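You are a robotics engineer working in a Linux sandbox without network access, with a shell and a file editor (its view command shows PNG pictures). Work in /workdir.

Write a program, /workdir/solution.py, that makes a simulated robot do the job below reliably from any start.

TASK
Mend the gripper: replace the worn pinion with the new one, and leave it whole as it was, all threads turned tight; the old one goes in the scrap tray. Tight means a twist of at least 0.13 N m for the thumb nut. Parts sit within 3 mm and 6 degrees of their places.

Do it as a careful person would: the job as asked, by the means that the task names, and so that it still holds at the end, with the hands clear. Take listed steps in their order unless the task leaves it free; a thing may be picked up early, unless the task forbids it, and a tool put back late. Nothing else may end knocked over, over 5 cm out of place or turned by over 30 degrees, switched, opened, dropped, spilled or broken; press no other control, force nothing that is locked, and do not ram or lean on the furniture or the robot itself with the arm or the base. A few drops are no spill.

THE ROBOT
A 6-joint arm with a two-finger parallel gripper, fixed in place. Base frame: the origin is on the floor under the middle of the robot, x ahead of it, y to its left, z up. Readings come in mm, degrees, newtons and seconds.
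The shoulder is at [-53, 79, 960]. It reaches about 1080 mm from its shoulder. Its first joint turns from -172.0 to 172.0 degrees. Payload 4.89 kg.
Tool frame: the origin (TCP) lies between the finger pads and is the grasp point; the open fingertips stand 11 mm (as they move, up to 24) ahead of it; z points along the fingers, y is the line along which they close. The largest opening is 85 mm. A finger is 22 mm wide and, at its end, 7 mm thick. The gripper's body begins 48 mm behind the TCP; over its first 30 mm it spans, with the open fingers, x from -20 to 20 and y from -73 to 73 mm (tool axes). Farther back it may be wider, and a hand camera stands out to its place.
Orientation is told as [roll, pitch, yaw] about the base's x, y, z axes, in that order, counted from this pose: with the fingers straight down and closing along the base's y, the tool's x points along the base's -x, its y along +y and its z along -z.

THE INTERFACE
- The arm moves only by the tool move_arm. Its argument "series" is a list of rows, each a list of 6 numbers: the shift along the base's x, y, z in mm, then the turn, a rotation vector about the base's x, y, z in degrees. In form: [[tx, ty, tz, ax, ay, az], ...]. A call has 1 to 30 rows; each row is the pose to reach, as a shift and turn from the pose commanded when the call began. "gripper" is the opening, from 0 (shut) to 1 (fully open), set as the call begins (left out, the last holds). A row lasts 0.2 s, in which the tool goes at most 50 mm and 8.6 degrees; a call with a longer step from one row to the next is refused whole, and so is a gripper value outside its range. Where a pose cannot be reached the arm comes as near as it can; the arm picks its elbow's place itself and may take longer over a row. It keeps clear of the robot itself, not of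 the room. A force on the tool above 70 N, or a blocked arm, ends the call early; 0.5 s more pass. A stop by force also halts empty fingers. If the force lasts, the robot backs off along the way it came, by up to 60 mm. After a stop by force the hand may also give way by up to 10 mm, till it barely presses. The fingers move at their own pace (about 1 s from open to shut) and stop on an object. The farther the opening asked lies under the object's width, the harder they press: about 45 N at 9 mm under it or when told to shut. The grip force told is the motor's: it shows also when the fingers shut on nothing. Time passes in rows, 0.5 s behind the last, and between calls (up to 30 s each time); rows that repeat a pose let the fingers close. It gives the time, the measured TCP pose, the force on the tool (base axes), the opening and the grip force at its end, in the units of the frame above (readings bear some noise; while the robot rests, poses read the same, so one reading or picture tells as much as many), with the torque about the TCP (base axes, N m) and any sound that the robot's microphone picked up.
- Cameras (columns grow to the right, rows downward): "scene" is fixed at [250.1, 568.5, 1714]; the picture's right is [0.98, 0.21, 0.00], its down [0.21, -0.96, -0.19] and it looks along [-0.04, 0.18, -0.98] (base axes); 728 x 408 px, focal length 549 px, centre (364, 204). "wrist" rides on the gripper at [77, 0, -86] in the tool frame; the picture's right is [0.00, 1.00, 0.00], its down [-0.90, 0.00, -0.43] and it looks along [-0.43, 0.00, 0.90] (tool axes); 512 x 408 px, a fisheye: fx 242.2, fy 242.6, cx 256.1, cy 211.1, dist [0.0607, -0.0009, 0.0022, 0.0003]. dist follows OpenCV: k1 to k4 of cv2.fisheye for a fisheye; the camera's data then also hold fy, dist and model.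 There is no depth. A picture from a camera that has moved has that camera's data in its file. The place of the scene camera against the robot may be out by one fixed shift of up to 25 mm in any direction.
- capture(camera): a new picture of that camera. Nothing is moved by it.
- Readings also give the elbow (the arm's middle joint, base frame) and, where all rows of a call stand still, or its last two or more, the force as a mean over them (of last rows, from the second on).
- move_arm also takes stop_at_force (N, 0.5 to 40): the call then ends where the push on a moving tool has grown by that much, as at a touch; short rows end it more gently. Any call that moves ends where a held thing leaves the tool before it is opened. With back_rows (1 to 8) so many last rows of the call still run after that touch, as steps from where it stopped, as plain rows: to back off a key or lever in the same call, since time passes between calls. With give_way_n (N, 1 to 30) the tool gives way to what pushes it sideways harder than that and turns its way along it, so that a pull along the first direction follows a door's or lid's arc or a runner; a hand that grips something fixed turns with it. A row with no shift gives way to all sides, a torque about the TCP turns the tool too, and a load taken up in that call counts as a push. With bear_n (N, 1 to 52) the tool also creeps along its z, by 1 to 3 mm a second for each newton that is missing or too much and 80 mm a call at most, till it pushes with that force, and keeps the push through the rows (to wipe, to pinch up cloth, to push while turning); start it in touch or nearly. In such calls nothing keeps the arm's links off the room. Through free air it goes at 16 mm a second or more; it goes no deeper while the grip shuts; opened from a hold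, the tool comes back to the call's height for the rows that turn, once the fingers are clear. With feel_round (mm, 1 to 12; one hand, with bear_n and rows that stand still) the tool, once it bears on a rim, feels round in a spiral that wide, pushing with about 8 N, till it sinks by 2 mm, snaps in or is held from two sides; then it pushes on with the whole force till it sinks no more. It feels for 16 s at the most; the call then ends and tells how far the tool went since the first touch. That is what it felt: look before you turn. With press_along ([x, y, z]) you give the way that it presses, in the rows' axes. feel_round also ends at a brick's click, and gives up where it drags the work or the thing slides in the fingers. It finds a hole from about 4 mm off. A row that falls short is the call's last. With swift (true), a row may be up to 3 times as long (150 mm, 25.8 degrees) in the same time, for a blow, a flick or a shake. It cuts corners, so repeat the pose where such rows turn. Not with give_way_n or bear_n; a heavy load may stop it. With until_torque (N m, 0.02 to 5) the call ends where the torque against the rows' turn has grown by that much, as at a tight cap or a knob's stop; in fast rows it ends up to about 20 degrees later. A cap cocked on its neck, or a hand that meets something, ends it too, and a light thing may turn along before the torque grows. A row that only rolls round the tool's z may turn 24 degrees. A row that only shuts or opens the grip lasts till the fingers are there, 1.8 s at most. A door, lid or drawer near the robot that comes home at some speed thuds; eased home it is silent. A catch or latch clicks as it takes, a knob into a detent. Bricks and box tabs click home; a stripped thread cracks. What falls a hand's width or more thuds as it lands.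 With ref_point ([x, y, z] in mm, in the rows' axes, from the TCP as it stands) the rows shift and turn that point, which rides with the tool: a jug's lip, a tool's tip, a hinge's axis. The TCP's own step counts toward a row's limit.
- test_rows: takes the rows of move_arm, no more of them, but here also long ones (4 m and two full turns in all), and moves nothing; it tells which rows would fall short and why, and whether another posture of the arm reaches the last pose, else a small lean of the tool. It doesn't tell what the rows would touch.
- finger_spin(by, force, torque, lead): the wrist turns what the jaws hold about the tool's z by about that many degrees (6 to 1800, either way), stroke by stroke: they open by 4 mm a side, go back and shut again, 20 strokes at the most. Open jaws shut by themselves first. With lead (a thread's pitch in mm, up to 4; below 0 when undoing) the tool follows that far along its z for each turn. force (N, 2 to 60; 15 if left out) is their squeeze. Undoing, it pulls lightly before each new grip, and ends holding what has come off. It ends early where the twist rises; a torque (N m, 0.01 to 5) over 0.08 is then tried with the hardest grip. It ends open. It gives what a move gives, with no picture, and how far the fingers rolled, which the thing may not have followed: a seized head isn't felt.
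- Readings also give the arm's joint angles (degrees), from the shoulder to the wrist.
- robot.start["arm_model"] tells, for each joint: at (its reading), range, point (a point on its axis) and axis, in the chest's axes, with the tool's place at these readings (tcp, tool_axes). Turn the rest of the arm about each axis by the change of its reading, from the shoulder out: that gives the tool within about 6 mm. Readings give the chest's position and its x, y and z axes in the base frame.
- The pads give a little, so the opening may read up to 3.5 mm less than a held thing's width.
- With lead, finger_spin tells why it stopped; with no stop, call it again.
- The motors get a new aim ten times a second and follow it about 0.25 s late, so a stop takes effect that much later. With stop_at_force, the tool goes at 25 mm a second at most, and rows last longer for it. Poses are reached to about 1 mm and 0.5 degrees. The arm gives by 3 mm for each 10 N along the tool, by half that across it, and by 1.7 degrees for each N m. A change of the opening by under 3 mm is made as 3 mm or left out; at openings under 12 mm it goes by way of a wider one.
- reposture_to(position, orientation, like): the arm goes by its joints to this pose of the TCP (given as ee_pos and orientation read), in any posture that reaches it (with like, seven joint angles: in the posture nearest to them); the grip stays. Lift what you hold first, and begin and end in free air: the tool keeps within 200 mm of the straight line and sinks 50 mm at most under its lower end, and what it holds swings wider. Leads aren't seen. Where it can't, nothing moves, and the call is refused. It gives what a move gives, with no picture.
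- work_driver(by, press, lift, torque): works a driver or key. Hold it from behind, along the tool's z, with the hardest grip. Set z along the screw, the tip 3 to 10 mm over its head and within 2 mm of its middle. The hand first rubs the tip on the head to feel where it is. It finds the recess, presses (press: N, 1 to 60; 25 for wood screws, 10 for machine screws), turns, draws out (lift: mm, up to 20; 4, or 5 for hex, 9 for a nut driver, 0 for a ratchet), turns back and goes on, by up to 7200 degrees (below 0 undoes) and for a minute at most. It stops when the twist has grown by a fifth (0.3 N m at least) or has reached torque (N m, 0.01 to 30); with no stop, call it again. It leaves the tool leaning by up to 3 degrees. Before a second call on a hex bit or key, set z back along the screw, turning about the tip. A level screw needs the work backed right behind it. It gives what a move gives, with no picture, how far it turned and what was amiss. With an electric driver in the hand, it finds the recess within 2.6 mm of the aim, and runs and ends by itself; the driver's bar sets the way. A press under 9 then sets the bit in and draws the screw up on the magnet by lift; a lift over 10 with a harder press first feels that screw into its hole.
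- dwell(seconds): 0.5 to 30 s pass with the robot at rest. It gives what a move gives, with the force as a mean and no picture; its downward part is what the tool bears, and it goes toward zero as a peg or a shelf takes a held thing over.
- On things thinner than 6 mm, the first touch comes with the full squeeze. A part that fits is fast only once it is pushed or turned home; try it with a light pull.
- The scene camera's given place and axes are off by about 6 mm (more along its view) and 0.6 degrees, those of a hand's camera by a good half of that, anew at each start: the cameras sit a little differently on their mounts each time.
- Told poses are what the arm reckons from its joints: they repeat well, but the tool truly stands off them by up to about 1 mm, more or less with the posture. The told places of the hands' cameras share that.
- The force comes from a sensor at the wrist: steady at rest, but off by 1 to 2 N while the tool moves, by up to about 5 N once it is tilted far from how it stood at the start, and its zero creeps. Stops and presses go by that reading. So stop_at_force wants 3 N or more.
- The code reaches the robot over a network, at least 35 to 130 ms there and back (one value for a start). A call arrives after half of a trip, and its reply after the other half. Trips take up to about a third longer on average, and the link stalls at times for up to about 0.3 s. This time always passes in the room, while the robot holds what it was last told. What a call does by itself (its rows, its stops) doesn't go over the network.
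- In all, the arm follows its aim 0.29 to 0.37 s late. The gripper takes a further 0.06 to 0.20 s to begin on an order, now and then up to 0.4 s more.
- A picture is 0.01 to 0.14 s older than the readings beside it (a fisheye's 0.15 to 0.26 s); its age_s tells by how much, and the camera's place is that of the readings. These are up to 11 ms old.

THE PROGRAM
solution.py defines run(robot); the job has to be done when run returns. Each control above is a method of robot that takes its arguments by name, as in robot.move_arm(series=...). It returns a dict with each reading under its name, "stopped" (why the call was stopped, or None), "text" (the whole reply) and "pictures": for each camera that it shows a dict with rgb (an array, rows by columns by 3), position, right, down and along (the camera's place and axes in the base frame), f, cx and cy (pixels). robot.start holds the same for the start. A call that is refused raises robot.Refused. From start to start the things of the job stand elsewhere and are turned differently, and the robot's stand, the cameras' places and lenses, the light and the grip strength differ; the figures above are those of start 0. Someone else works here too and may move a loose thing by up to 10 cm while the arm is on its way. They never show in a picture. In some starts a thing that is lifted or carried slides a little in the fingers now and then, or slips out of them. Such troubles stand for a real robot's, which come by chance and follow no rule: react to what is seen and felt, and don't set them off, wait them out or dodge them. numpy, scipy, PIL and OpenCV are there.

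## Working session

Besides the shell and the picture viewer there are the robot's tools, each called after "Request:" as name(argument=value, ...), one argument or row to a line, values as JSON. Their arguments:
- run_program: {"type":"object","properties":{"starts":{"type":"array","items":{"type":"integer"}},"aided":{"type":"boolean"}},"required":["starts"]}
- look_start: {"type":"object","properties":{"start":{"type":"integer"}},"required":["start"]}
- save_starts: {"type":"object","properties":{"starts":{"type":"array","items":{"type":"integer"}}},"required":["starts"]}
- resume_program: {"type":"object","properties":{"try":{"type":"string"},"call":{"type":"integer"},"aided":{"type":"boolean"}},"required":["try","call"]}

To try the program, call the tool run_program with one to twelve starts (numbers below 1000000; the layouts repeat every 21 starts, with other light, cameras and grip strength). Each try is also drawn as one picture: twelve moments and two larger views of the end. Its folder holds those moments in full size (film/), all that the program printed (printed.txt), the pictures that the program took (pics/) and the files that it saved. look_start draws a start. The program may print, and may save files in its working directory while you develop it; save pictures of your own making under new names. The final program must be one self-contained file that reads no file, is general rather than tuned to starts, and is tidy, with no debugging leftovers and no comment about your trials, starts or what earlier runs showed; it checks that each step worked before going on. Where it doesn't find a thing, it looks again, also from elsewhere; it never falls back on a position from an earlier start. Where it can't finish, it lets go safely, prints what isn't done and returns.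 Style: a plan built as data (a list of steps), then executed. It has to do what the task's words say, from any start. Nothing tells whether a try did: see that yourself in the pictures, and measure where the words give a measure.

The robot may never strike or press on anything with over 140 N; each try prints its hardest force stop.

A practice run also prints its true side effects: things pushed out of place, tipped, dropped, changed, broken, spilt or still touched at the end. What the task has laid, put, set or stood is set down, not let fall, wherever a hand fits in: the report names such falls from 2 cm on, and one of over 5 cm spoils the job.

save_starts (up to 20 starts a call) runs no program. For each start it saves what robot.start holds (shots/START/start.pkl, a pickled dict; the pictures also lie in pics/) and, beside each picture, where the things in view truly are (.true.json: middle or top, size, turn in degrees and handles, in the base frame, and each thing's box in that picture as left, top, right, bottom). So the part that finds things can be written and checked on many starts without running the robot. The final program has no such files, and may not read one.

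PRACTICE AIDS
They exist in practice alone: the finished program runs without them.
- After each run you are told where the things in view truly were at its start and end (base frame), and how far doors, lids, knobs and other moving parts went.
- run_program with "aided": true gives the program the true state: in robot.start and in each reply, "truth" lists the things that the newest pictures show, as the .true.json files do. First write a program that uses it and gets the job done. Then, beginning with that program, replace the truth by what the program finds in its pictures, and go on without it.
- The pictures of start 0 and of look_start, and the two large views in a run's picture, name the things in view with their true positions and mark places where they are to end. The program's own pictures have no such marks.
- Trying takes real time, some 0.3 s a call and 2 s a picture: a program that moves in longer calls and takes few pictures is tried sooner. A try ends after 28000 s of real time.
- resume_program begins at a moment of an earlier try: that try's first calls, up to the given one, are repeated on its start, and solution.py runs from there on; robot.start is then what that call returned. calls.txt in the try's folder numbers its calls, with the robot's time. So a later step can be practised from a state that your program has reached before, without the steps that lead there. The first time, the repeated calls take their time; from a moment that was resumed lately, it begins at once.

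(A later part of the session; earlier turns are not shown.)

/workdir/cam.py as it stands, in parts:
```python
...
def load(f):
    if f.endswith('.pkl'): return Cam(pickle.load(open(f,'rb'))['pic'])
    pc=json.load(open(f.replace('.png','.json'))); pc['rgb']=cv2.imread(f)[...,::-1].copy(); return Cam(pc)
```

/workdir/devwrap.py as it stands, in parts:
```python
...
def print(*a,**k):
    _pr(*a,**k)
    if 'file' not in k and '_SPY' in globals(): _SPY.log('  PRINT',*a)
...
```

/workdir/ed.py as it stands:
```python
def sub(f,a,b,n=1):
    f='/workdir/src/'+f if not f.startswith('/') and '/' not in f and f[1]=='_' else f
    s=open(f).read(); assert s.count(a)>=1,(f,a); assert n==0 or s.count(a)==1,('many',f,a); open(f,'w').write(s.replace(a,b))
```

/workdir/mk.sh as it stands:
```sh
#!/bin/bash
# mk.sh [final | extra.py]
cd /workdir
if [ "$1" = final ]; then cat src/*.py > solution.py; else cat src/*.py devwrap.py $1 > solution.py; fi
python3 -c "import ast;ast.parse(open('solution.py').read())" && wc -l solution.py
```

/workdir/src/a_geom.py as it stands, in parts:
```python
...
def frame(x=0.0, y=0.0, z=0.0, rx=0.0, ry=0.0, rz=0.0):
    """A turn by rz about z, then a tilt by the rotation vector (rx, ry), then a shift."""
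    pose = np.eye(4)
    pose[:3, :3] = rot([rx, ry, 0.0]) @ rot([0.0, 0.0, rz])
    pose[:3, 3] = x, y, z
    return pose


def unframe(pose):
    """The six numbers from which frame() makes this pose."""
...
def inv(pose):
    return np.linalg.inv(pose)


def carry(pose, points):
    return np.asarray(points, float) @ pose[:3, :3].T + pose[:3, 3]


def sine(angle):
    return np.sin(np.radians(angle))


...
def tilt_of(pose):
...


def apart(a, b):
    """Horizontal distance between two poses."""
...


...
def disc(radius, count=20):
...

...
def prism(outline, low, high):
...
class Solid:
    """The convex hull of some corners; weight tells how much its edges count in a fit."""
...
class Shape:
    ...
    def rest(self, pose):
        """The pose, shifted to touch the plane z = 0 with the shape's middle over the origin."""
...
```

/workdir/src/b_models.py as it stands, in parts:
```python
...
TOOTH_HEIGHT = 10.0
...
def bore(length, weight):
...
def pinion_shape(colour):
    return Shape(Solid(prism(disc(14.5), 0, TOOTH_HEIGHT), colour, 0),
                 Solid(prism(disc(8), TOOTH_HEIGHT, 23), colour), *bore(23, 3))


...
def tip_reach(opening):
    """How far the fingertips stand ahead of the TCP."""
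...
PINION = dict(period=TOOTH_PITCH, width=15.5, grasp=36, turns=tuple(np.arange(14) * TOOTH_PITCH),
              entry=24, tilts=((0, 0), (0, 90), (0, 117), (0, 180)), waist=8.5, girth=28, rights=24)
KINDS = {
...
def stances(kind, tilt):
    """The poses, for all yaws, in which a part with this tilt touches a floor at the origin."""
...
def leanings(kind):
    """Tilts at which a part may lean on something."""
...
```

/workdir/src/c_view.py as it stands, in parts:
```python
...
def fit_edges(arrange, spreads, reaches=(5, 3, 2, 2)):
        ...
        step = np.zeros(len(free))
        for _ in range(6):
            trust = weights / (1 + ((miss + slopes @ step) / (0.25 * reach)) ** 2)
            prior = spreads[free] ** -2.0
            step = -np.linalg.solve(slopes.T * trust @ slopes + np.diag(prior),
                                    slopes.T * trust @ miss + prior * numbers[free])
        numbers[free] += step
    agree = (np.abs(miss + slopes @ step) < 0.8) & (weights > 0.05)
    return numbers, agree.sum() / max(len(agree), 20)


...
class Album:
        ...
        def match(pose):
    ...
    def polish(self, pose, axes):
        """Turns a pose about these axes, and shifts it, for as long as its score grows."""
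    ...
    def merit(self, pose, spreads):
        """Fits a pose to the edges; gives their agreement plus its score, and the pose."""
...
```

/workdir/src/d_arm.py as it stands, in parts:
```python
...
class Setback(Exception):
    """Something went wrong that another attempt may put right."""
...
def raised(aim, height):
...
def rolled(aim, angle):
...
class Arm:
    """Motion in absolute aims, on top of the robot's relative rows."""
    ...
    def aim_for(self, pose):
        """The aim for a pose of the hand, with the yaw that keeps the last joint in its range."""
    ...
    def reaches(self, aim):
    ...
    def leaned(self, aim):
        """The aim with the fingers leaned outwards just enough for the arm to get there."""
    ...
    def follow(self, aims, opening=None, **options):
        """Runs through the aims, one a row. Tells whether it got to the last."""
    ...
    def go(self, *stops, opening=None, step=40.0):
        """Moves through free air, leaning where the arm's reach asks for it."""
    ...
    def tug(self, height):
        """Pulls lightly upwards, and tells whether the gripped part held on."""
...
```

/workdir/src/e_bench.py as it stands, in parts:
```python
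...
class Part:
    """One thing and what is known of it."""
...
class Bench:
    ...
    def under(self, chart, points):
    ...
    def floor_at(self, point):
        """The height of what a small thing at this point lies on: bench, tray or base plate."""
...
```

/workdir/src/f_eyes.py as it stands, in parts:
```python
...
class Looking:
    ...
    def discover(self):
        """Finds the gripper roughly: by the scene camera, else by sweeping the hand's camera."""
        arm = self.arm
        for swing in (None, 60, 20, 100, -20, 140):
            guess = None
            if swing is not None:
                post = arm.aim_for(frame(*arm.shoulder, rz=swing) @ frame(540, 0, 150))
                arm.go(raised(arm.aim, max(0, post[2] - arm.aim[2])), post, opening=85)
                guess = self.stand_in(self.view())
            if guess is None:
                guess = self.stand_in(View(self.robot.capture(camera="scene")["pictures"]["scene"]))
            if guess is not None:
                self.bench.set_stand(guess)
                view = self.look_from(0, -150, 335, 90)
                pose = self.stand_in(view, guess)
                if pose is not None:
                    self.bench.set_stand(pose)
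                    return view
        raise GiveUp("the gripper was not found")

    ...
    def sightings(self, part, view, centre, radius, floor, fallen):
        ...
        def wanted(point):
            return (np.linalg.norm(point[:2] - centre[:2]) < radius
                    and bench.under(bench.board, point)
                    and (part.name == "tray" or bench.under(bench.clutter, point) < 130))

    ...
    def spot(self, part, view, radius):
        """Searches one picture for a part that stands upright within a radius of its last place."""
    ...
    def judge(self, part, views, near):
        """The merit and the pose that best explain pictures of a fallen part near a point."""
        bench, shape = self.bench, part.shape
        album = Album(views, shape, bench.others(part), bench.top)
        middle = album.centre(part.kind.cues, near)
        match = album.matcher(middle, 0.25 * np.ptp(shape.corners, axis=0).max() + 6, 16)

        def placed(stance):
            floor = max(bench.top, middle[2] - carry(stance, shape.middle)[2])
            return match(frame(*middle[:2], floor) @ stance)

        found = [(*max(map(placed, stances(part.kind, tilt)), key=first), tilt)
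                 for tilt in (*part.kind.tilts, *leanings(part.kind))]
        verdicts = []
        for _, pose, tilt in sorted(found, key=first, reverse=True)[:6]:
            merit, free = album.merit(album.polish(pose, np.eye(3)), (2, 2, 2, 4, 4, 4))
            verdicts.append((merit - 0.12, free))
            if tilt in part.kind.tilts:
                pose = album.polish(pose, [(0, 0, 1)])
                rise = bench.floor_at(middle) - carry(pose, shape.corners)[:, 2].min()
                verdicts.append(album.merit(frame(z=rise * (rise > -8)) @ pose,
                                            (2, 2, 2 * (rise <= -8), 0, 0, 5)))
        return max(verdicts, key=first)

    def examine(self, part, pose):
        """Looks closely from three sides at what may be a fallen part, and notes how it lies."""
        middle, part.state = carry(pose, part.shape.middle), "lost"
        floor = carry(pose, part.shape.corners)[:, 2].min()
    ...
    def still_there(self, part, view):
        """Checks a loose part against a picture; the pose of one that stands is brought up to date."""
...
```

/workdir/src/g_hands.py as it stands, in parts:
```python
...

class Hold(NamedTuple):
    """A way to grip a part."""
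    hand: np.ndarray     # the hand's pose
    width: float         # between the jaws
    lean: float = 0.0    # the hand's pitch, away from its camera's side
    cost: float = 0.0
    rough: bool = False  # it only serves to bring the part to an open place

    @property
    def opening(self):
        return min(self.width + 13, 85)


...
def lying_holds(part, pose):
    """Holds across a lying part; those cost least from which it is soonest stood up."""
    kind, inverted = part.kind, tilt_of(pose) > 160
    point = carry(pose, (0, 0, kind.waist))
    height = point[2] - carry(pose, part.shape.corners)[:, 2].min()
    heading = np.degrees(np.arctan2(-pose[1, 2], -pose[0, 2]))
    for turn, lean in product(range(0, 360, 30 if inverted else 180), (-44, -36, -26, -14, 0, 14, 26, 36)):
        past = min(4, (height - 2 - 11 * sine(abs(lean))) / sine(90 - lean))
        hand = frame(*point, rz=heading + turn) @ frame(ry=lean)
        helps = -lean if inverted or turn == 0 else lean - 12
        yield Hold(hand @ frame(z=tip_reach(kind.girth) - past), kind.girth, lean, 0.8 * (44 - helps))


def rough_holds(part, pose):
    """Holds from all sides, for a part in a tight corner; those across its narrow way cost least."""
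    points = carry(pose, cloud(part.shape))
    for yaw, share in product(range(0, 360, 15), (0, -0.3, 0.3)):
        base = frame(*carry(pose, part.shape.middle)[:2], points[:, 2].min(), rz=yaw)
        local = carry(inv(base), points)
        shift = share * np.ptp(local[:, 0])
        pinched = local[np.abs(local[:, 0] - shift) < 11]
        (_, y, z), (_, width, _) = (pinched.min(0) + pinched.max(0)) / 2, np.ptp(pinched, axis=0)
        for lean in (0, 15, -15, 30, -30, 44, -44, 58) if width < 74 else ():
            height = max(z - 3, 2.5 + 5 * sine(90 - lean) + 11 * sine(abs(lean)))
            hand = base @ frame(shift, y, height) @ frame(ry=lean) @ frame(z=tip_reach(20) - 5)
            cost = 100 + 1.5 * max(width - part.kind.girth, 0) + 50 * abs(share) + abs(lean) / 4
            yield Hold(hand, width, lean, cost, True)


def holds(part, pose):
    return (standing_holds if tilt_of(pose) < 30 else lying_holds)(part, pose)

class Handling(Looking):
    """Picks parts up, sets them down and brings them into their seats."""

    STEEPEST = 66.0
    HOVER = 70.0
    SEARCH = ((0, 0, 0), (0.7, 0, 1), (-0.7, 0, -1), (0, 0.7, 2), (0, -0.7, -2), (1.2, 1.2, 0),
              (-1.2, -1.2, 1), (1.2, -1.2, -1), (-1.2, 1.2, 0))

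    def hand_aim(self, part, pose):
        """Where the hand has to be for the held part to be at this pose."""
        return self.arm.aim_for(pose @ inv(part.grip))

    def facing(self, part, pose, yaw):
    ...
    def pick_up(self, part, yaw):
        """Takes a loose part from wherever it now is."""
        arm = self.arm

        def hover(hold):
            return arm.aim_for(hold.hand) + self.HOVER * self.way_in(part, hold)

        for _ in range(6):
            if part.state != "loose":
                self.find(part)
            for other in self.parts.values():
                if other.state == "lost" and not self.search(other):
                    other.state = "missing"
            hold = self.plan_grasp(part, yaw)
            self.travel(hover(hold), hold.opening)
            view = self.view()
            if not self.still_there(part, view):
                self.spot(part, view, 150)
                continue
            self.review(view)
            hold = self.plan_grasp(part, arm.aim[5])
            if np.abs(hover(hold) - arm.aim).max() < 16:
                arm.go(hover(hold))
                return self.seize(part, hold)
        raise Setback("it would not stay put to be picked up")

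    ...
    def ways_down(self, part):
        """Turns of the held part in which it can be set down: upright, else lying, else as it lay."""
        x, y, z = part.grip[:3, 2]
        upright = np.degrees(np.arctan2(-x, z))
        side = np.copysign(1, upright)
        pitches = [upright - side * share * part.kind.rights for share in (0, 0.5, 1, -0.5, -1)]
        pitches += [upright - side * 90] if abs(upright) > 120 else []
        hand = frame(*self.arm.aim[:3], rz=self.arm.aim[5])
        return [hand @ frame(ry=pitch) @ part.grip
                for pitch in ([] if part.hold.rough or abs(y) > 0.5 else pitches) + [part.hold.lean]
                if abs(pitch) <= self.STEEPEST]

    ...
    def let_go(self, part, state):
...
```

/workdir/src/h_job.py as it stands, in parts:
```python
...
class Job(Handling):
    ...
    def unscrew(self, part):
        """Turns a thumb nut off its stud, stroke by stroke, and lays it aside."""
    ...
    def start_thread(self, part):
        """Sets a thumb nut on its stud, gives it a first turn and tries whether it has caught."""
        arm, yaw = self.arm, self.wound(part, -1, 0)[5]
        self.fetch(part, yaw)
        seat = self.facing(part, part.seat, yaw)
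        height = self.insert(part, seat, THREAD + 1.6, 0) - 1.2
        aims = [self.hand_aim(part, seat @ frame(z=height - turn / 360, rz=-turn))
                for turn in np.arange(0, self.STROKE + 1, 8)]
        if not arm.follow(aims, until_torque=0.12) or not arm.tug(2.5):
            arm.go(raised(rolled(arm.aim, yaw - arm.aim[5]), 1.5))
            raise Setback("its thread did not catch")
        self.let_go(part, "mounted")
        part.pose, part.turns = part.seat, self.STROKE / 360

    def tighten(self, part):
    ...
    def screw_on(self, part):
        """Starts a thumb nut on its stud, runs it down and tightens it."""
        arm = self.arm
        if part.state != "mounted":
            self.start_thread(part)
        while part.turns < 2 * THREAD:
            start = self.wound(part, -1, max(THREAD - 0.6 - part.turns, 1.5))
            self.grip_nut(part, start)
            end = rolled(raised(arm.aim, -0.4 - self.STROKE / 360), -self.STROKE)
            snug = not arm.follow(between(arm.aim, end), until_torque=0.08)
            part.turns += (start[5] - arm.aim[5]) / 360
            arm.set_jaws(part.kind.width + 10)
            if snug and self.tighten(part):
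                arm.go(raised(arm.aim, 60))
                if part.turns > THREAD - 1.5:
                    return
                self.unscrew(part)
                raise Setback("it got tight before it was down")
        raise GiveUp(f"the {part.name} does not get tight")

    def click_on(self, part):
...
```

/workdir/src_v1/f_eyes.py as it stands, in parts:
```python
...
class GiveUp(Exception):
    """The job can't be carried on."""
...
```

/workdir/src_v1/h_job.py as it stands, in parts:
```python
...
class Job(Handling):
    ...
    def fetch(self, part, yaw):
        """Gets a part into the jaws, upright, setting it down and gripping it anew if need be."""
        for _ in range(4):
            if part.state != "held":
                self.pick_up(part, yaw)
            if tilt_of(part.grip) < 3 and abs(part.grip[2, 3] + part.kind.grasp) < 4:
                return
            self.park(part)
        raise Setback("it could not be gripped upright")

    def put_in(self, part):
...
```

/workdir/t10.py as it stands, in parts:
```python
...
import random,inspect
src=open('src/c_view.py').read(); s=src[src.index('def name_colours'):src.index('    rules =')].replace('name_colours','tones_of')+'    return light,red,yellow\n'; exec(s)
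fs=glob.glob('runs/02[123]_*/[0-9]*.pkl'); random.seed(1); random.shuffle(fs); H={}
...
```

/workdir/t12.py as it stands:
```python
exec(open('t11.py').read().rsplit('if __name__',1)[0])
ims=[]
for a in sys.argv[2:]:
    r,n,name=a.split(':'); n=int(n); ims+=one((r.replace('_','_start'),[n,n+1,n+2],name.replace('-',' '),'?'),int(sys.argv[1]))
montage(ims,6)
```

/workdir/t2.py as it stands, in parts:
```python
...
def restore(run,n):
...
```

View /workdir/tmp/v.png

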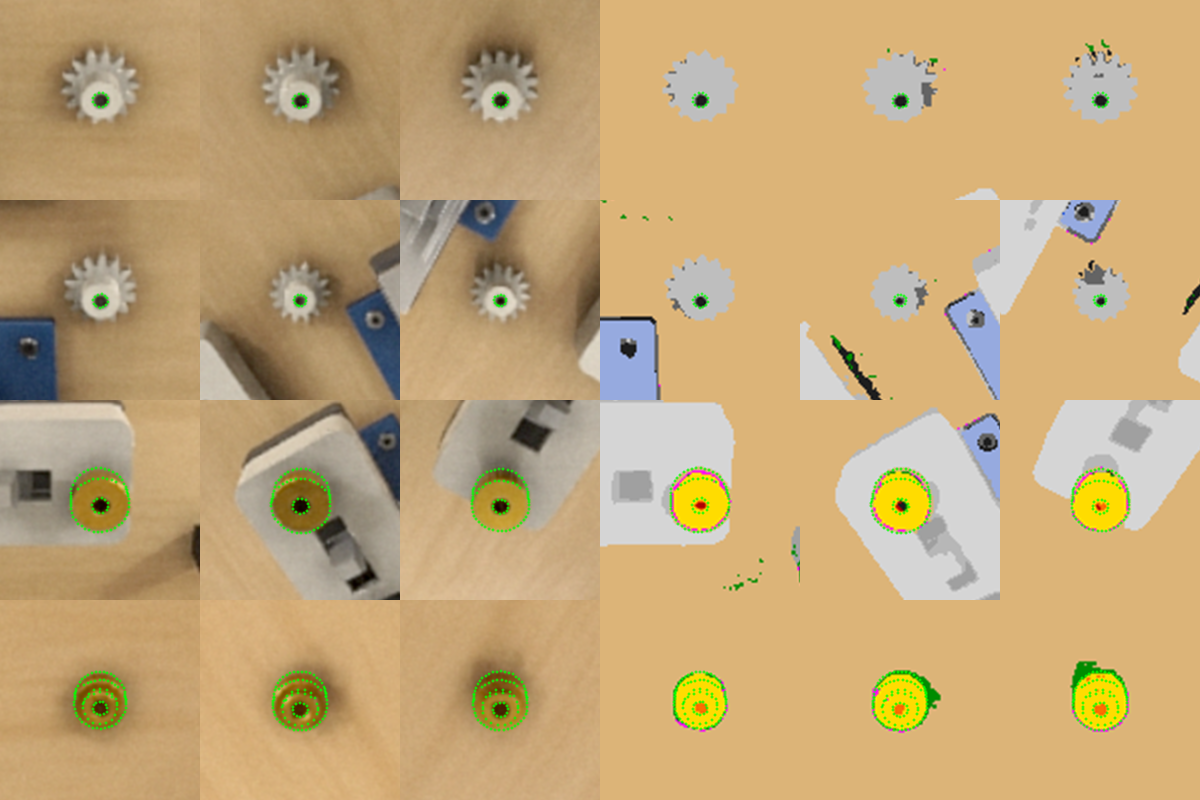

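```bash
cd /workdir && cp -r src src_v3 && cat ed.py && cat > tmp/e.py <<'EOF'
from ed import sub
sub('c_view.py','max(len(agree), 20)','max(len(agree), 20 * len(pairs))')
sub('f_eyes.py','''                verdicts.append(album.merit(frame(z=rise * (rise > -8)) @ pose,
                                            (2, 2, 2 * (rise <= -8), 0, 0, 5)))
''','''                if rise > -8:
                    verdicts.append(album.merit(frame(z=rise) @ pose, (2, 2, 0, 0, 0, 5)))
                else:
                    verdicts += [album.merit(frame(z=z) @ pose, (2, 2, 2, 0, 0, 5))
                                 for z in (0, -4, 4)]
''')
sub('g_hands.py','''        past = min(4, (height - 2 - 11 * sine(abs(lean))) / sine(90 - lean))
        hand = frame(*point, rz=heading + turn) @ frame(ry=lean)
        helps = -lean if inverted or turn == 0 else lean - 12
        yield Hold(hand @ frame(z=tip_reach(kind.girth) - past), kind.girth, lean, 0.8 * (44 - helps))
''','''        slope = sine(abs(lean))
        too_low = max(0.0, 2 + 4 * sine(90 - lean) + 11 * slope - height)
        aside = min(7.0, too_low / slope) if lean else 0.0
        hand = (frame(*point, rz=heading + turn) @ frame(z=too_low - aside * slope, ry=lean)
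                @ frame(x=-np.sign(lean) * aside, z=tip_reach(kind.girth) - 4))
        helps = -lean if inverted or turn == 0 else lean - 12
        yield Hold(hand, kind.girth, lean, 0.8 * (44 - helps))
''')
sub('b_models.py','girth=28, rights=24','girth=28, rights=40')
EOF
python3 tmp/e.py && python3 - <<'EOF'
exec(open('/workdir/dev.py').read())
for name,tilt in (('left nut',(0,180)),('left nut',(0,90)),('new pinion',(0,180)),('left finger',(0,87))):
    p=Part(name); pose=p.shape.rest(frame(0,0,0,*tilt))
    for h in list(lying_holds(p,pose))[:8]:
        t=tip_reach(p.kind.girth)
        c=carry(inv(frame(*carry(pose,(0,0,p.kind.waist))[:2],0,rz=unframe(h.hand@frame(ry=-h.lean))[5]))@h.hand,[(-11,0,-t),(11,0,-t)])
        print(name,tilt,h.lean,c[:,[0,2]].round(1).tolist())
EOF
python3 t11.py '024*'
```

```text
def sub(f,a,b,n=1):
    f='/workdir/src/'+f if not f.startswith('/') and '/' not in f and f[1]=='_' else f
    s=open(f).read(); assert s.count(a)>=1,(f,a); assert n==0 or s.count(a)==1,('many',f,a); open(f,'w').write(s.replace(a,b))
left nut (0, 180) -44 [[-0.1, 2.0], [15.7, 17.3]]
left nut (0, 180) -36 [[-0.9, 2.0], [16.9, 14.9]]
left nut (0, 180) -26 [[-1.8, 2.0], [17.9, 11.6]]
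left nut (0, 180) -14 [[-2.9, 2.0], [18.4, 7.3]]
left nut (0, 180) 0 [[-11.0, 2.0], [11.0, 2.0]]
left nut (0, 180) 14 [[-18.4, 7.3], [2.9, 2.0]]
left nut (0, 180) 26 [[-17.9, 11.6], [1.8, 2.0]]
left nut (0, 180) 36 [[-16.9, 14.9], [0.9, 2.0]]
left nut (0, 90) -44 [[-3.5, 2.0], [12.3, 17.3]]
left nut (0, 90) -36 [[-5.5, 2.0], [12.3, 14.9]]
left nut (0, 90) -26 [[-8.1, 2.6], [11.6, 12.2]]
left nut (0, 90) -14 [[-9.7, 4.4], [11.6, 9.7]]
left nut (0, 90) 0 [[-11.0, 7.0], [11.0, 7.0]]
left nut (0, 90) 14 [[-11.6, 9.7], [9.7, 4.4]]
left nut (0, 90) 26 [[-11.6, 12.2], [8.1, 2.6]]
left nut (0, 90) 36 [[-12.3, 14.9], [5.5, 2.0]]
new pinion (0, 180) -44 [[-5.1, 4.0], [10.7, 19.3]]
new pinion (0, 180) -36 [[-6.5, 4.8], [11.3, 17.8]]
new pinion (0, 180) -26 [[-8.1, 6.1], [11.6, 15.8]]
new pinion (0, 180) -14 [[-9.7, 8.0], [11.6, 13.3]]
new pinion (0, 180) 0 [[-11.0, 10.6], [11.0, 10.6]]
new pinion (0, 180) 14 [[-11.6, 13.3], [9.7, 8.0]]
new pinion (0, 180) 26 [[-11.6, 15.8], [8.1, 6.1]]
new pinion (0, 180) 36 [[-11.3, 17.8], [6.5, 4.8]]
left finger (0, 87) -44 [[-3.3, 2.0], [12.6, 17.3]]
left finger (0, 87) -36 [[-5.2, 2.0], [12.6, 14.9]]
left finger (0, 87) -26 [[-8.1, 2.3], [11.6, 11.9]]
left finger (0, 87) -14 [[-9.7, 4.2], [11.6, 9.5]]
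left finger (0, 87) 0 [[-11.0, 6.7], [11.0, 6.7]]
left finger (0, 87) 14 [[-11.6, 9.5], [9.7, 4.2]]
left finger (0, 87) 26 [[-11.6, 11.9], [8.1, 2.3]]
left finger (0, 87) 36 [[-12.6, 14.9], [5.2, 2.0]]
99
024_22 16 right finger old T merit 1.47 err 1 tilt 78/77 off 6 st [  17 -235  -65] 9s
024_22 22 right finger old T merit 1.82 err 2 tilt 87/86 off 0 st [-259 -130  -64] 10s
024_22 63 left nut old T merit 1.59 err 1 tilt 0/0 off 10 st [-79  -1  41] 2s
024_22 73 right nut old T merit 1.53 err 1 tilt 90/90 off 1 st [120 -70 -65] 2s
024_22 86 left finger old T merit 1.60 err 1 tilt 0/0 off 40 st [-111    8  -42] 6s
024_25 16 right finger old T merit 1.39 err 1 tilt 0/0 off 1 st [38  0 62] 6s
024_25 27 left nut old T merit 1.66 err 2 tilt 0/0 off 1 st [-162  -17  -69] 2s
024_25 55 cover old T merit 1.87 err 2 tilt 0/0 off 1 st [  17 -156  -56] 20s
024_25 69 left nut old T merit 1.57 err 1 tilt 0/0 off 9 st [-78   0  40] 3s
024_25 77 right nut old T merit 1.62 err 2 tilt 0/0 off 1 st [181  38 -69] 2s
024_27 26 right nut old T merit 1.48 err 1 tilt 90/90 off 1 st [211 -50 -65] 2s
024_27 31 right nut old T merit 1.57 err 1 tilt 90/90 off 0 st [240  20 -65] 3s
024_27 51 worn pinion old T merit 0.98 err 1 tilt 117/90 off 2 st [17 -2 16] 3s
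024_30 12 left finger old T merit 1.42 err 1 tilt 0/0 off 2 st [-38   0  62] 7s
024_30 22 right finger old T merit 1.78 err 1 tilt 87/86 off 33 st [-57 -62 -65] 9s
024_30 29 right finger old T merit 1.72 err 1 tilt 87/86 off 0 st [-201 -160  -65] 7s
024_30 68 cover old T merit 1.86 err 1 tilt 0/0 off 1 st [  48 -183  -56] 15s
024_30 83 left finger old T merit 1.74 err 1 tilt 107/107 off 1 st [-99  77 -68] 6s
024_30 89 left finger old T merit 1.67 err 1 tilt 107/107 off 1 st [-199   50  -68] 6s
024_30 102 right finger old T merit 1.75 err 2 tilt 92/93 off 20 st [ 92 -65 -65] 5s
024_30 107 right finger old T merit 1.74 err 1 tilt 92/93 off 0 st [ 399 -130  -65] 5s
024_30 113 right finger old T merit 1.70 err 1 tilt 0/0 off 3 st [ 401 -133  -43] 5s
024_31 12 left finger old T merit 1.56 err 1 tilt 92/93 off 4 st [ -99 -151  -64] 5s
024_31 33 right nut old T merit 1.41 err 1 tilt 90/90 off 1 st [27  9 38] 1s
024_31 38 right nut old T merit 1.44 err 1 tilt 90/90 off 3 st [23  7 38] 1s
024_31 44 right nut old T merit 1.44 err 1 tilt 90/90 off 1 st [24  8 38] 1s
024_31 50 right nut old T merit 1.48 err 1 tilt 90/90 off 1 st [-220   35  -65] 1s
024_31 84 right nut old T merit 1.17 err 4 tilt 180/0 off 8 st [78  0 41] 2s
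024_31 101 right nut old T merit 1.06 err 1 tilt 90/90 off 7 st [70 12 38] 1s
024_31 114 left finger old T merit 1.84 err 0 tilt 87/86 off 2 st [-183    0  -64] 5s
024_31 127 right finger old T merit 1.48 err 0 tilt 125/125 off 6 st [192 -92 -57] 6s
024_31 133 right finger old T merit 1.70 err 1 tilt 107/107 off 3 st [ 283 -114  -67] 6s
024_33 21 left nut old T merit 1.58 err 1 tilt 0/0 off 1 st [-145  -42  -68] 1s
024_33 40 worn pinion old T merit 1.26 err 1 tilt 0/0 off 12 st [118 -10 -60] 1s
024_33 48 worn pinion old T merit 1.21 err 1 tilt 0/0 off 2 st [138 -16 -60] 2s
024_33 72 right finger old T merit 1.63 err 1 tilt 0/0 off 0 st [ 158 -159  -42] 6s
024_34 12 left finger old F merit 0.73 err 460 tilt 92/107 off 467 st [443 179 -67] 5s
024_34 16 left finger old F merit 0.81 err 222 tilt 87/107 off 281 st [443 179 -67] 5s
024_34 22 left finger old F merit 0.49 err 260 tilt 32/107 off 274 st [443 179 -67] 7s
024_35 12 left finger old T merit 1.75 err 0 tilt 0/0 off 1 st [-159   80  -42] 7s
024_35 23 left nut old T merit 1.55 err 1 tilt 0/0 off 10 st [-78   0  41] 2s
024_35 40 right nut old T merit 1.37 err 4 tilt 180/0 off 9 st [77  0 41] 1s
024_35 66 worn pinion old T merit 1.28 err 1 tilt 0/0 off 2 st [ 250 -110  -60] 2s
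024_35 79 new pinion old T merit 1.62 err 1 tilt 0/0 off 1 st [-81 -67 -64] 2s
024_35 85 new pinion old T merit 1.39 err 1 tilt 89/90 off 2 st [-181 -129  -59] 3s
024_35 91 new pinion old T merit 1.60 err 1 tilt 0/0 off 2 st [-160 -132  -64] 2s
024_35 98 new pinion old T merit 1.56 err 1 tilt 127/125 off 17 st [-143 -133  -62] 2s
024_35 104 new pinion old T merit 1.50 err 1 tilt 127/124 off 2 st [-179 -129  -62] 2s
024_35 110 new pinion old T merit 1.49 err 1 tilt 127/125 off 1 st [-181 -130  -62] 2s
024_35 116 new pinion old T merit 1.48 err 1 tilt 126/124 off 2 st [-182 -129  -62] 1s
024_35 122 new pinion old T merit 1.59 err 2 tilt 127/125 off 1 st [-181 -131  -62] 2s
024_35 128 new pinion old T merit 1.54 err 1 tilt 126/124 off 2 st [-181 -129  -62] 1s
024_35 140 new pinion old T merit 1.57 err 1 tilt 127/125 off 1 st [-200 -131  -62] 2s
024_35 146 new pinion old T merit 1.56 err 1 tilt 126/124 off 2 st [-201 -129  -62] 2s
024_35 152 new pinion old T merit 1.49 err 2 tilt 126/124 off 2 st [-202 -131  -62] 2s
024_35 158 new pinion old T merit 1.53 err 2 tilt 125/124 off 2 st [-201 -132  -62] 2s
024_35 164 new pinion old T merit 1.55 err 1 tilt 126/124 off 2 st [-202 -129  -62] 2s
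024_35 176 new pinion old T merit 1.47 err 1 tilt 126/124 off 2 st [-221 -129  -62] 1s
024_35 182 new pinion old T merit 1.59 err 1 tilt 126/124 off 1 st [-220 -131  -62] 2s
024_35 188 new pinion old T merit 1.46 err 1 tilt 126/124 off 2 st [-222 -131  -62] 1s
024_35 194 new pinion old T merit 1.50 err 1 tilt 125/124 off 1 st [-221 -130  -62] 1s
024_35 206 new pinion old T merit 1.59 err 1 tilt 127/125 off 2 st [-241 -132  -62] 2s
024_35 212 new pinion old T merit 1.45 err 1 tilt 128/125 off 0 st [-240 -131  -62] 2s
024_35 218 new pinion old T merit 1.49 err 1 tilt 126/125 off 1 st [-241 -129  -62] 2s
024_35 224 new pinion old T merit 1.44 err 1 tilt 126/125 off 0 st [-241 -130  -62] 2s
024_35 230 new pinion old T merit 1.52 err 2 tilt 127/125 off 1 st [-241 -131  -62] 2s
024_35 248 new pinion old T merit 1.59 err 1 tilt 126/124 off 3 st [-242 -129  -62] 2s
024_35 284 new pinion old T merit 1.50 err 1 tilt 127/124 off 2 st [-242 -130  -62] 1s
024_36 26 right nut old T merit 1.65 err 1 tilt 0/0 off 1 st [181  20 -68] 2s
024_36 32 cover old T merit 1.82 err 1 tilt 0/0 off 0 st [-218 -113  -55] 19s
024_36 42 worn pinion old T merit 0.95 err 16 tilt 117/180 off 1 st [-23 -63 -64] 3s
024_36 50 worn pinion old T merit 0.79 err 5 tilt 90/180 off 2 st [  21 -119  -60] 2s
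024_36 61 cover old T merit 1.80 err 0 tilt 0/0 off 0 st [-219 -113  -55] 17s
024_36 70 left nut old T merit 1.63 err 1 tilt 0/0 off 1 st [-169    2  -68] 2s
024_36 82 left finger old T merit 0.95 err 4 tilt 42/34 off 33 st [-39 157 -43] 6s
024_36 87 left finger old T merit 1.65 err 0 tilt 87/86 off 10 st [-170   95  -64] 7s
024_36 100 right finger old T merit 1.76 err 1 tilt 107/107 off 1 st [236 -60 -67] 10s
024_37 12 left finger old T merit 1.64 err 1 tilt 87/86 off 4 st [-143   53  -64] 8s
024_37 22 right finger old F merit 0.45 err 117 tilt 152/0 off 101 st [39  0 63] 8s
024_37 53 worn pinion old T merit 1.26 err 1 tilt 126/124 off 5 st [167 -64 -62] 2s
024_37 61 worn pinion old T merit 1.00 err 1 tilt 117/125 off 1 st [ 250 -109  -58] 3s
024_37 74 cover old T merit 1.78 err 1 tilt 0/0 off 1 st [ -40 -145  -55] 24s
024_37 83 left nut old T merit 1.56 err 1 tilt 180/180 off 1 st [-179  -23  -68] 2s
024_start37 [88, 89, 90] left nut merit 1.47 no truth
024_37 93 left nut old T merit 1.50 err 1 tilt 180/180 off 1 st [-174  -12  -68] 2s
024_37 98 left nut old T merit 1.46 err 1 tilt 180/180 off 1 st [-167  -11  -68] 2s
024_37 104 left nut old T merit 1.56 err 1 tilt 90/90 off 2 st [-221 -100  -65] 2s
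024_37 124 right finger old T merit 1.77 err 1 tilt 0/0 off 1 st [159  81 -42] 8s
024_39 16 right finger old T merit 1.68 err 1 tilt 0/0 off 1 st [182  18 -41] 9s
024_39 23 left nut old T merit 1.52 err 1 tilt 0/0 off 0 st [-146   -6  -67] 2s
024_39 34 cover old T merit 1.63 err 1 tilt 0/0 off 1 st [-21 -98 -54] 21s
024_39 57 left nut old T merit 1.11 err 4 tilt 90/0 off 11 st [-108   -2  -67] 2s
024_39 67 left nut old T merit 1.59 err 1 tilt 0/0 off 2 st [-277   -9  -67] 2s
024_39 73 left nut old T merit 1.59 err 1 tilt 0/0 off 1 st [-278   -6  -67] 2s
024_39 82 right nut old T merit 1.54 err 1 tilt 90/90 off 1 st [ 107 -104  -64] 2s
024_39 95 left finger old T merit 1.07 err 4 tilt 0/0 off 5 st [-69  27  62] 5s
024_39 100 left finger old T merit 1.70 err 1 tilt 0/0 off 1 st [-160   81  -41] 6s
024_39 110 right finger old T merit 1.67 err 2 tilt 87/86 off 2 st [  -3 -129  -63] 9s
024_39 116 right finger old T merit 1.66 err 1 tilt 0/0 off 5 st [  65 -146  -41] 6s
```

```bash
cd /workdir && python3 t12.py 100 024_31:84:right-nut 024_35:40:right-nut 024_36:42:worn-pinion 024_36:50:worn-pinion 024_39:57:left-nut 024_27:51:worn-pinion
```

```text
024_31 84 right nut old ? merit 1.17 err 4 tilt 180/0 off 8 st [78  0 41] 2s
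024_35 40 right nut old ? merit 1.37 err 4 tilt 180/0 off 9 st [77  0 41] 3s
024_36 42 worn pinion old ? merit 0.95 err 16 tilt 117/180 off 1 st [-23 -63 -64] 3s
024_36 50 worn pinion old ? merit 0.79 err 5 tilt 90/180 off 2 st [  21 -119  -60] 2s
024_39 57 left nut old ? merit 1.11 err 4 tilt 90/0 off 11 st [-108   -2  -67] 1s
024_27 51 worn pinion old ? merit 0.98 err 1 tilt 117/90 off 2 st [17 -2 16] 2s
```

View /workdir/tmp/v.png

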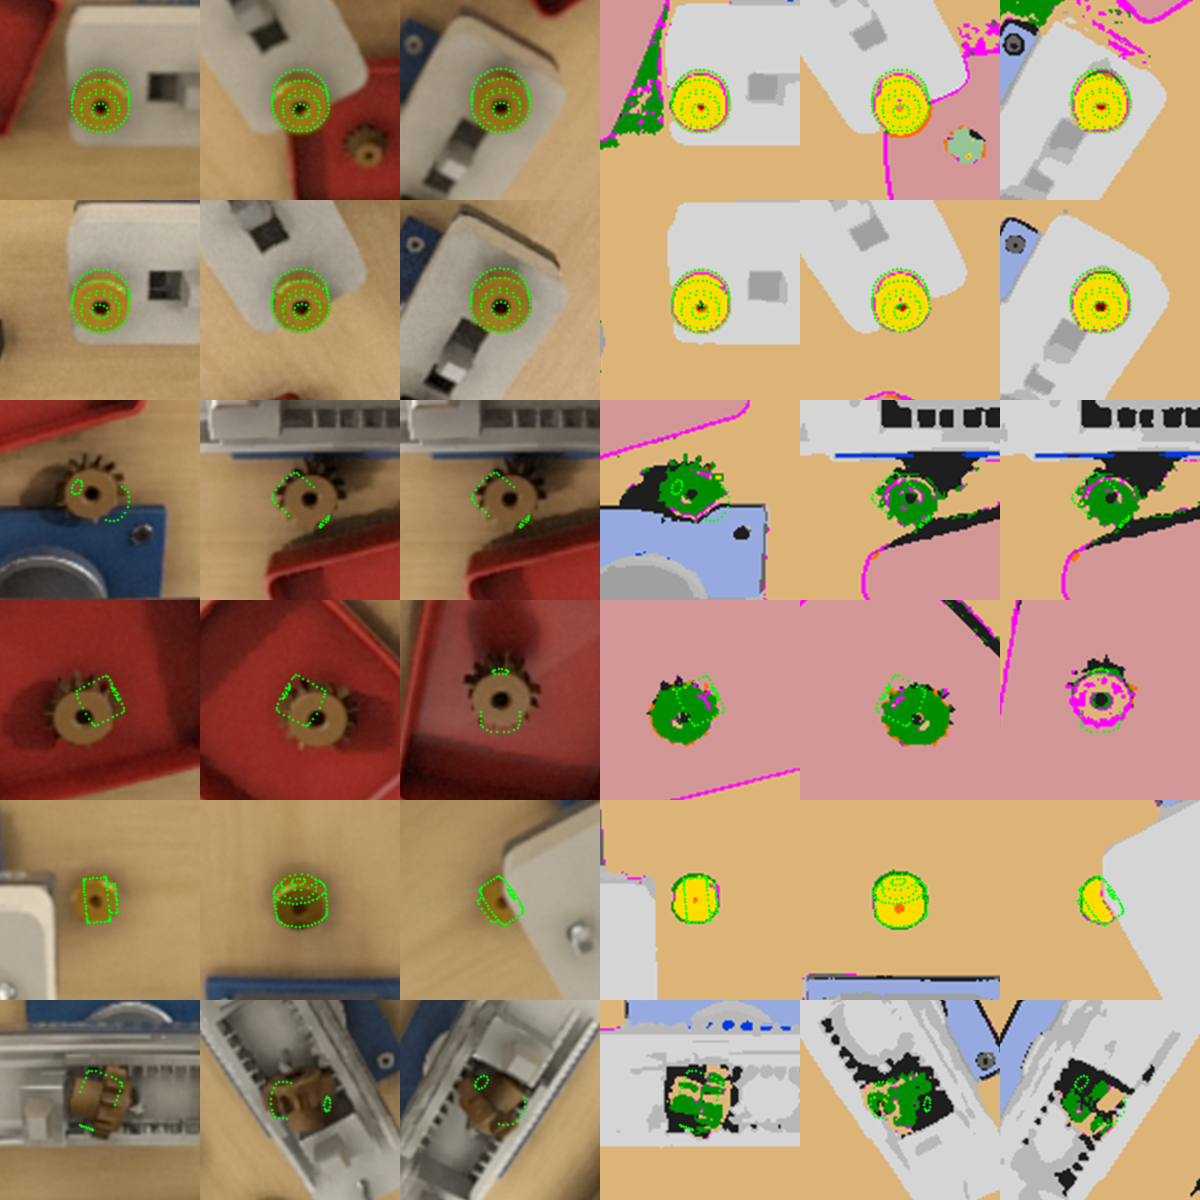

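```bash
cd /workdir && cat > tmp/e.py <<'EOF'
from ed import sub
sub('b_models.py','''                 Solid(prism(disc(8), TOOTH_HEIGHT, 23), colour), *bore(23, 3))''','''                 Solid(prism(disc(8), TOOTH_HEIGHT, 23), colour),
                 Solid(prism(disc(11.3), -0.02, 0), colour), *bore(23, 3))''')
sub('f_eyes.py','''        def placed(stance):
            floor = max(bench.top, middle[2] - carry(stance, shape.middle)[2])
            return match(frame(*middle[:2], floor) @ stance)

        found = [(*max(map(placed, stances(part.kind, tilt)), key=first), tilt)
                 for tilt in (*part.kind.tilts, *leanings(part.kind))]
        verdicts = []
        for _, pose, tilt in sorted(found, key=first, reverse=True)[:6]:
            merit, free = album.merit(album.polish(pose, np.eye(3)), (2, 2, 2, 4, 4, 4))
            verdicts.append((merit - 0.12, free))
            if tilt in part.kind.tilts:
                pose = album.polish(pose, [(0, 0, 1)])
                rise = bench.floor_at(middle) - carry(pose, shape.corners)[:, 2].min()
                if rise > -8:
                    verdicts.append(album.merit(frame(z=rise) @ pose, (2, 2, 0, 0, 0, 5)))
                else:
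                    verdicts += [album.merit(frame(z=z) @ pose, (2, 2, 2, 0, 0, 5))
                                 for z in (0, -4, 4)]
        return max(verdicts, key=first)
''','''        def placed(stance):
            floor = max(bench.top, middle[2] - carry(stance, shape.middle)[2])
            return match(frame(*middle[:2], floor) @ stance)

        resting, leaning = ([max(map(placed, stances(part.kind, tilt)), key=first) for tilt in tilts]
                            for tilts in (part.kind.tilts, leanings(part.kind)))
        verdicts = []
        for _, pose in resting:
            pose = album.polish(pose, [(0, 0, 1)])
            rise = bench.floor_at(middle) - carry(pose, shape.corners)[:, 2].min()
            perched = rise < -8
            verdicts += [album.merit(frame(z=z) @ pose, (2, 2, 2 * perched, 0, 0, 5))
                         for z in ((0, -4, 4) if perched else (rise,))]
        for _, pose in sorted(resting + leaning, key=first, reverse=True)[:6]:
            merit, pose = album.merit(album.polish(pose, np.eye(3)), (2, 2, 2, 4, 4, 4))
            verdicts.append((merit - 0.12, pose))
        return max(verdicts, key=first)
''')
EOF
python3 tmp/e.py; python3 t12.py 100 024_31:84:right-nut 024_35:40:right-nut 024_36:42:worn-pinion 024_36:50:worn-pinion 024_39:57:left-nut 024_27:51:worn-pinion 024_35:91:new-pinion 024_35:79:new-pinion 024_35:85:new-pinion 024_35:98:new-pinion 024_37:53:worn-pinion 024_37:61:worn-pinion 024_33:40:worn-pinion
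```

```text
024_31 84 right nut old ? merit 1.49 err 1 tilt 0/0 off 8 st [78  0 41] 3s
024_35 40 right nut old ? merit 1.61 err 1 tilt 0/0 off 9 st [77  0 41] 2s
024_36 42 worn pinion old ? merit 1.33 err 1 tilt 180/180 off 1 st [-23 -63 -64] 2s
024_36 50 worn pinion old ? merit 1.29 err 1 tilt 180/180 off 2 st [  21 -119  -60] 3s
024_39 57 left nut old ? merit 1.35 err 1 tilt 0/0 off 11 st [-108   -2  -67] 2s
024_27 51 worn pinion old ? merit 1.06 err 7 tilt 90/90 off 2 st [17 -2 16] 3s
024_35 91 new pinion old ? merit 1.60 err 1 tilt 0/0 off 2 st [-160 -132  -64] 3s
024_35 79 new pinion old ? merit 1.62 err 1 tilt 0/0 off 1 st [-81 -67 -64] 2s
024_35 85 new pinion old ? merit 1.41 err 1 tilt 90/90 off 2 st [-181 -129  -59] 3s
024_35 98 new pinion old ? merit 1.63 err 1 tilt 126/125 off 17 st [-143 -133  -62] 3s
024_37 53 worn pinion old ? merit 1.31 err 1 tilt 124/124 off 5 st [167 -64 -62] 3s
024_37 61 worn pinion old ? merit 1.14 err 1 tilt 117/125 off 1 st [ 250 -109  -58] 2s
024_33 40 worn pinion old ? merit 1.26 err 1 tilt 0/0 off 12 st [118 -10 -60] 2s
```

```bash
cd /workdir && cat > tmp/e.py <<'EOF'
from ed import sub
sub('b_models.py','(0, 117)','(0, 125)')
sub('g_hands.py','''        helps = -lean if inverted or turn == 0 else lean - 12
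        yield Hold(hand, kind.girth, lean, 0.8 * (44 - helps))
''','''        helps = -lean if inverted or turn == 0 else lean - 12
        futile = not inverted and tilt_of(inv(hand) @ pose) > STEEPEST + kind.rights
        yield Hold(hand, kind.girth, lean, 0.8 * (44 - helps) + 40 * futile)
''')
sub('g_hands.py','''class Hold(NamedTuple):''','''STEEPEST = 66.0      # the hand's greatest pitch


class Hold(NamedTuple):''')
sub('g_hands.py','''    STEEPEST = 66.0
    HOVER''','''    HOVER''')
sub('g_hands.py','self.STEEPEST','STEEPEST')
sub('g_hands.py','''        for lean in (0, 15, -15, 30, -30, 44, -44, 58) if width < 74 else ():
            height = max(z - 3, 2.5 + 5 * sine(90 - lean) + 11 * sine(abs(lean)))
            hand = base @ frame(shift, y, height) @ frame(ry=lean) @ frame(z=tip_reach(20) - 5)
            cost = 100 + 1.5 * max(width - part.kind.girth, 0) + 50 * abs(share) + abs(lean) / 4
            yield Hold(hand, width, lean, cost, True)
''','''        cost = 100 + 1.5 * max(width - part.kind.girth, 0) + 50 * abs(share)
        for lean, shallow in product((0, 15, -15, 30, -30, 44, -44, 58) if width < 74 else (), (0, 6)):
            height = max(z - 3 + shallow, 2.5 + 5 * sine(90 - lean) + 11 * sine(abs(lean)))
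            hand = base @ frame(shift, y, height) @ frame(ry=lean) @ frame(z=tip_reach(20) - 5)
            yield Hold(hand, width, lean, cost + abs(lean) / 4 + 12 * shallow, True)
''')
sub('g_hands.py','''        arm = self.arm

        def hover(hold):''','''        arm, doubted = self.arm, []

        def hover(hold):''')
sub('g_hands.py','''            if not self.still_there(part, view):
                self.spot(part, view, 150)
                continue
''','''            found_again = any(apart(part.pose, pose) < 4 for pose in doubted)
            if not found_again and not self.still_there(part, view):
                doubted.append(part.pose)
                self.spot(part, view, 150)
                continue
''')
sub('f_eyes.py','''                    and bench.under(bench.board, point)
''','''                    and np.linalg.norm((point - self.arm.shoulder)[:2]) < 1050
                    and bench.under(bench.board, point)
''')
sub('h_job.py','''        if not arm.follow(aims, until_torque=0.12) or not arm.tug(2.5):
            arm.go(raised(rolled(arm.aim, yaw - arm.aim[5]), 1.5))
            raise Setback("its thread did not catch")
        self.let_go(part, "mounted")
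        part.pose, part.turns = part.seat, self.STROKE / 360
''','''        for _ in range(4):
            if arm.follow([aim for aim in aims if aim[5] < arm.aim[5] + 0.5], until_torque=0.12):
                break
        if not arm.tug(2.5):
            raise Setback("its thread did not catch")
        self.let_go(part, "mounted")
        part.pose, part.turns = part.seat, (yaw - arm.aim[5]) / 360
''')
sub('h_job.py','''        raise GiveUp(f"the {part.name} does not get tight")
''','''        part.turns = 2.0
        self.unscrew(part)
        raise Setback("it does not get tight")
''')
EOF
python3 tmp/e.py; grep -n "no reaching" -B16 src/f_eyes.py | head -5; python3 - <<'EOF'
exec(open('/workdir/t2.py').read().split("if __name__")[0])
j,v=restore('024_start34',22)
import pickle
class R: pass
r=R(); r.start=pickle.load(open('shots/13/start.pkl','rb')); a=Arm(r)
print(a.shoulder)
for d in range(800,1200,25):
    out=[]
    for h in (105,170,230):
        ok=0
        for turn in range(0,360,30):
          for back in (0,35,70):
            p=a.shoulder+[0,d,0]; p[2]=740
            aim=a.leaned(a.aim_for(frame(*p,rz=turn)@frame(-back,0,h))); ok+=a.reaches(aim)
        out.append((ok,int(np.linalg.norm(aim[3:5]))))
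    print(d,out)
EOF
```

```text
51-        arm.go(raised(start, lift), raised(end, lift), goal, opening=opening)
52-        arm.expect_free()
53-
54-    def look(self, part, point, height, yaw, past=55):
55-        """Takes a picture with the hand about this high over a point and this far past it."""
[ 60.    0.  960.1]
800 [(np.int64(33), 0), (np.int64(33), 0), (np.int64(33), 0)]
825 [(np.int64(33), 0), (np.int64(33), 0), (np.int64(33), 0)]
850 [(np.int64(33), 0), (np.int64(33), 0), (np.int64(33), 1)]
875 [(np.int64(33), 0), (np.int64(33), 2), (np.int64(33), 6)]
900 [(np.int64(33), 6), (np.int64(33), 8), (np.int64(33), 12)]
925 [(np.int64(33), 11), (np.int64(33), 14), (np.int64(33), 17)]
950 [(np.int64(33), 18), (np.int64(33), 20), (np.int64(33), 23)]
975 [(np.int64(33), 25), (np.int64(33), 27), (np.int64(33), 30)]
1000 [(np.int64(33), 33), (np.int64(33), 35), (np.int64(33), 38)]
1025 [(np.int64(31), 44), (np.int64(31), 45), (np.int64(31), 48)]
1050 [(np.int64(27), 79), (np.int64(29), 79), (np.int64(29), 79)]
1075 [(np.int64(23), 80), (np.int64(25), 80), (np.int64(25), 80)]
1100 [(np.int64(8), 79), (np.int64(8), 79), (np.int64(8), 79)]
1125 [(np.int64(3), 80), (np.int64(3), 80), (np.int64(3), 80)]
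1150 [(np.int64(0), 80), (np.int64(1), 80), (np.int64(1), 80)]
1175 [(np.int64(0), 80), (np.int64(0), 80), (np.int64(0), 80)]
```

```bash
cd /workdir && python3 - <<'EOF'
from ed import sub
sub('f_eyes.py','''(point - self.arm.shoulder)[:2]) < 1050
                    and bench''','''(point - self.arm.shoulder)[:2]) < 1000
                    and bench''')
EOF
./mk.sh
```

```text
2003 solution.py
```

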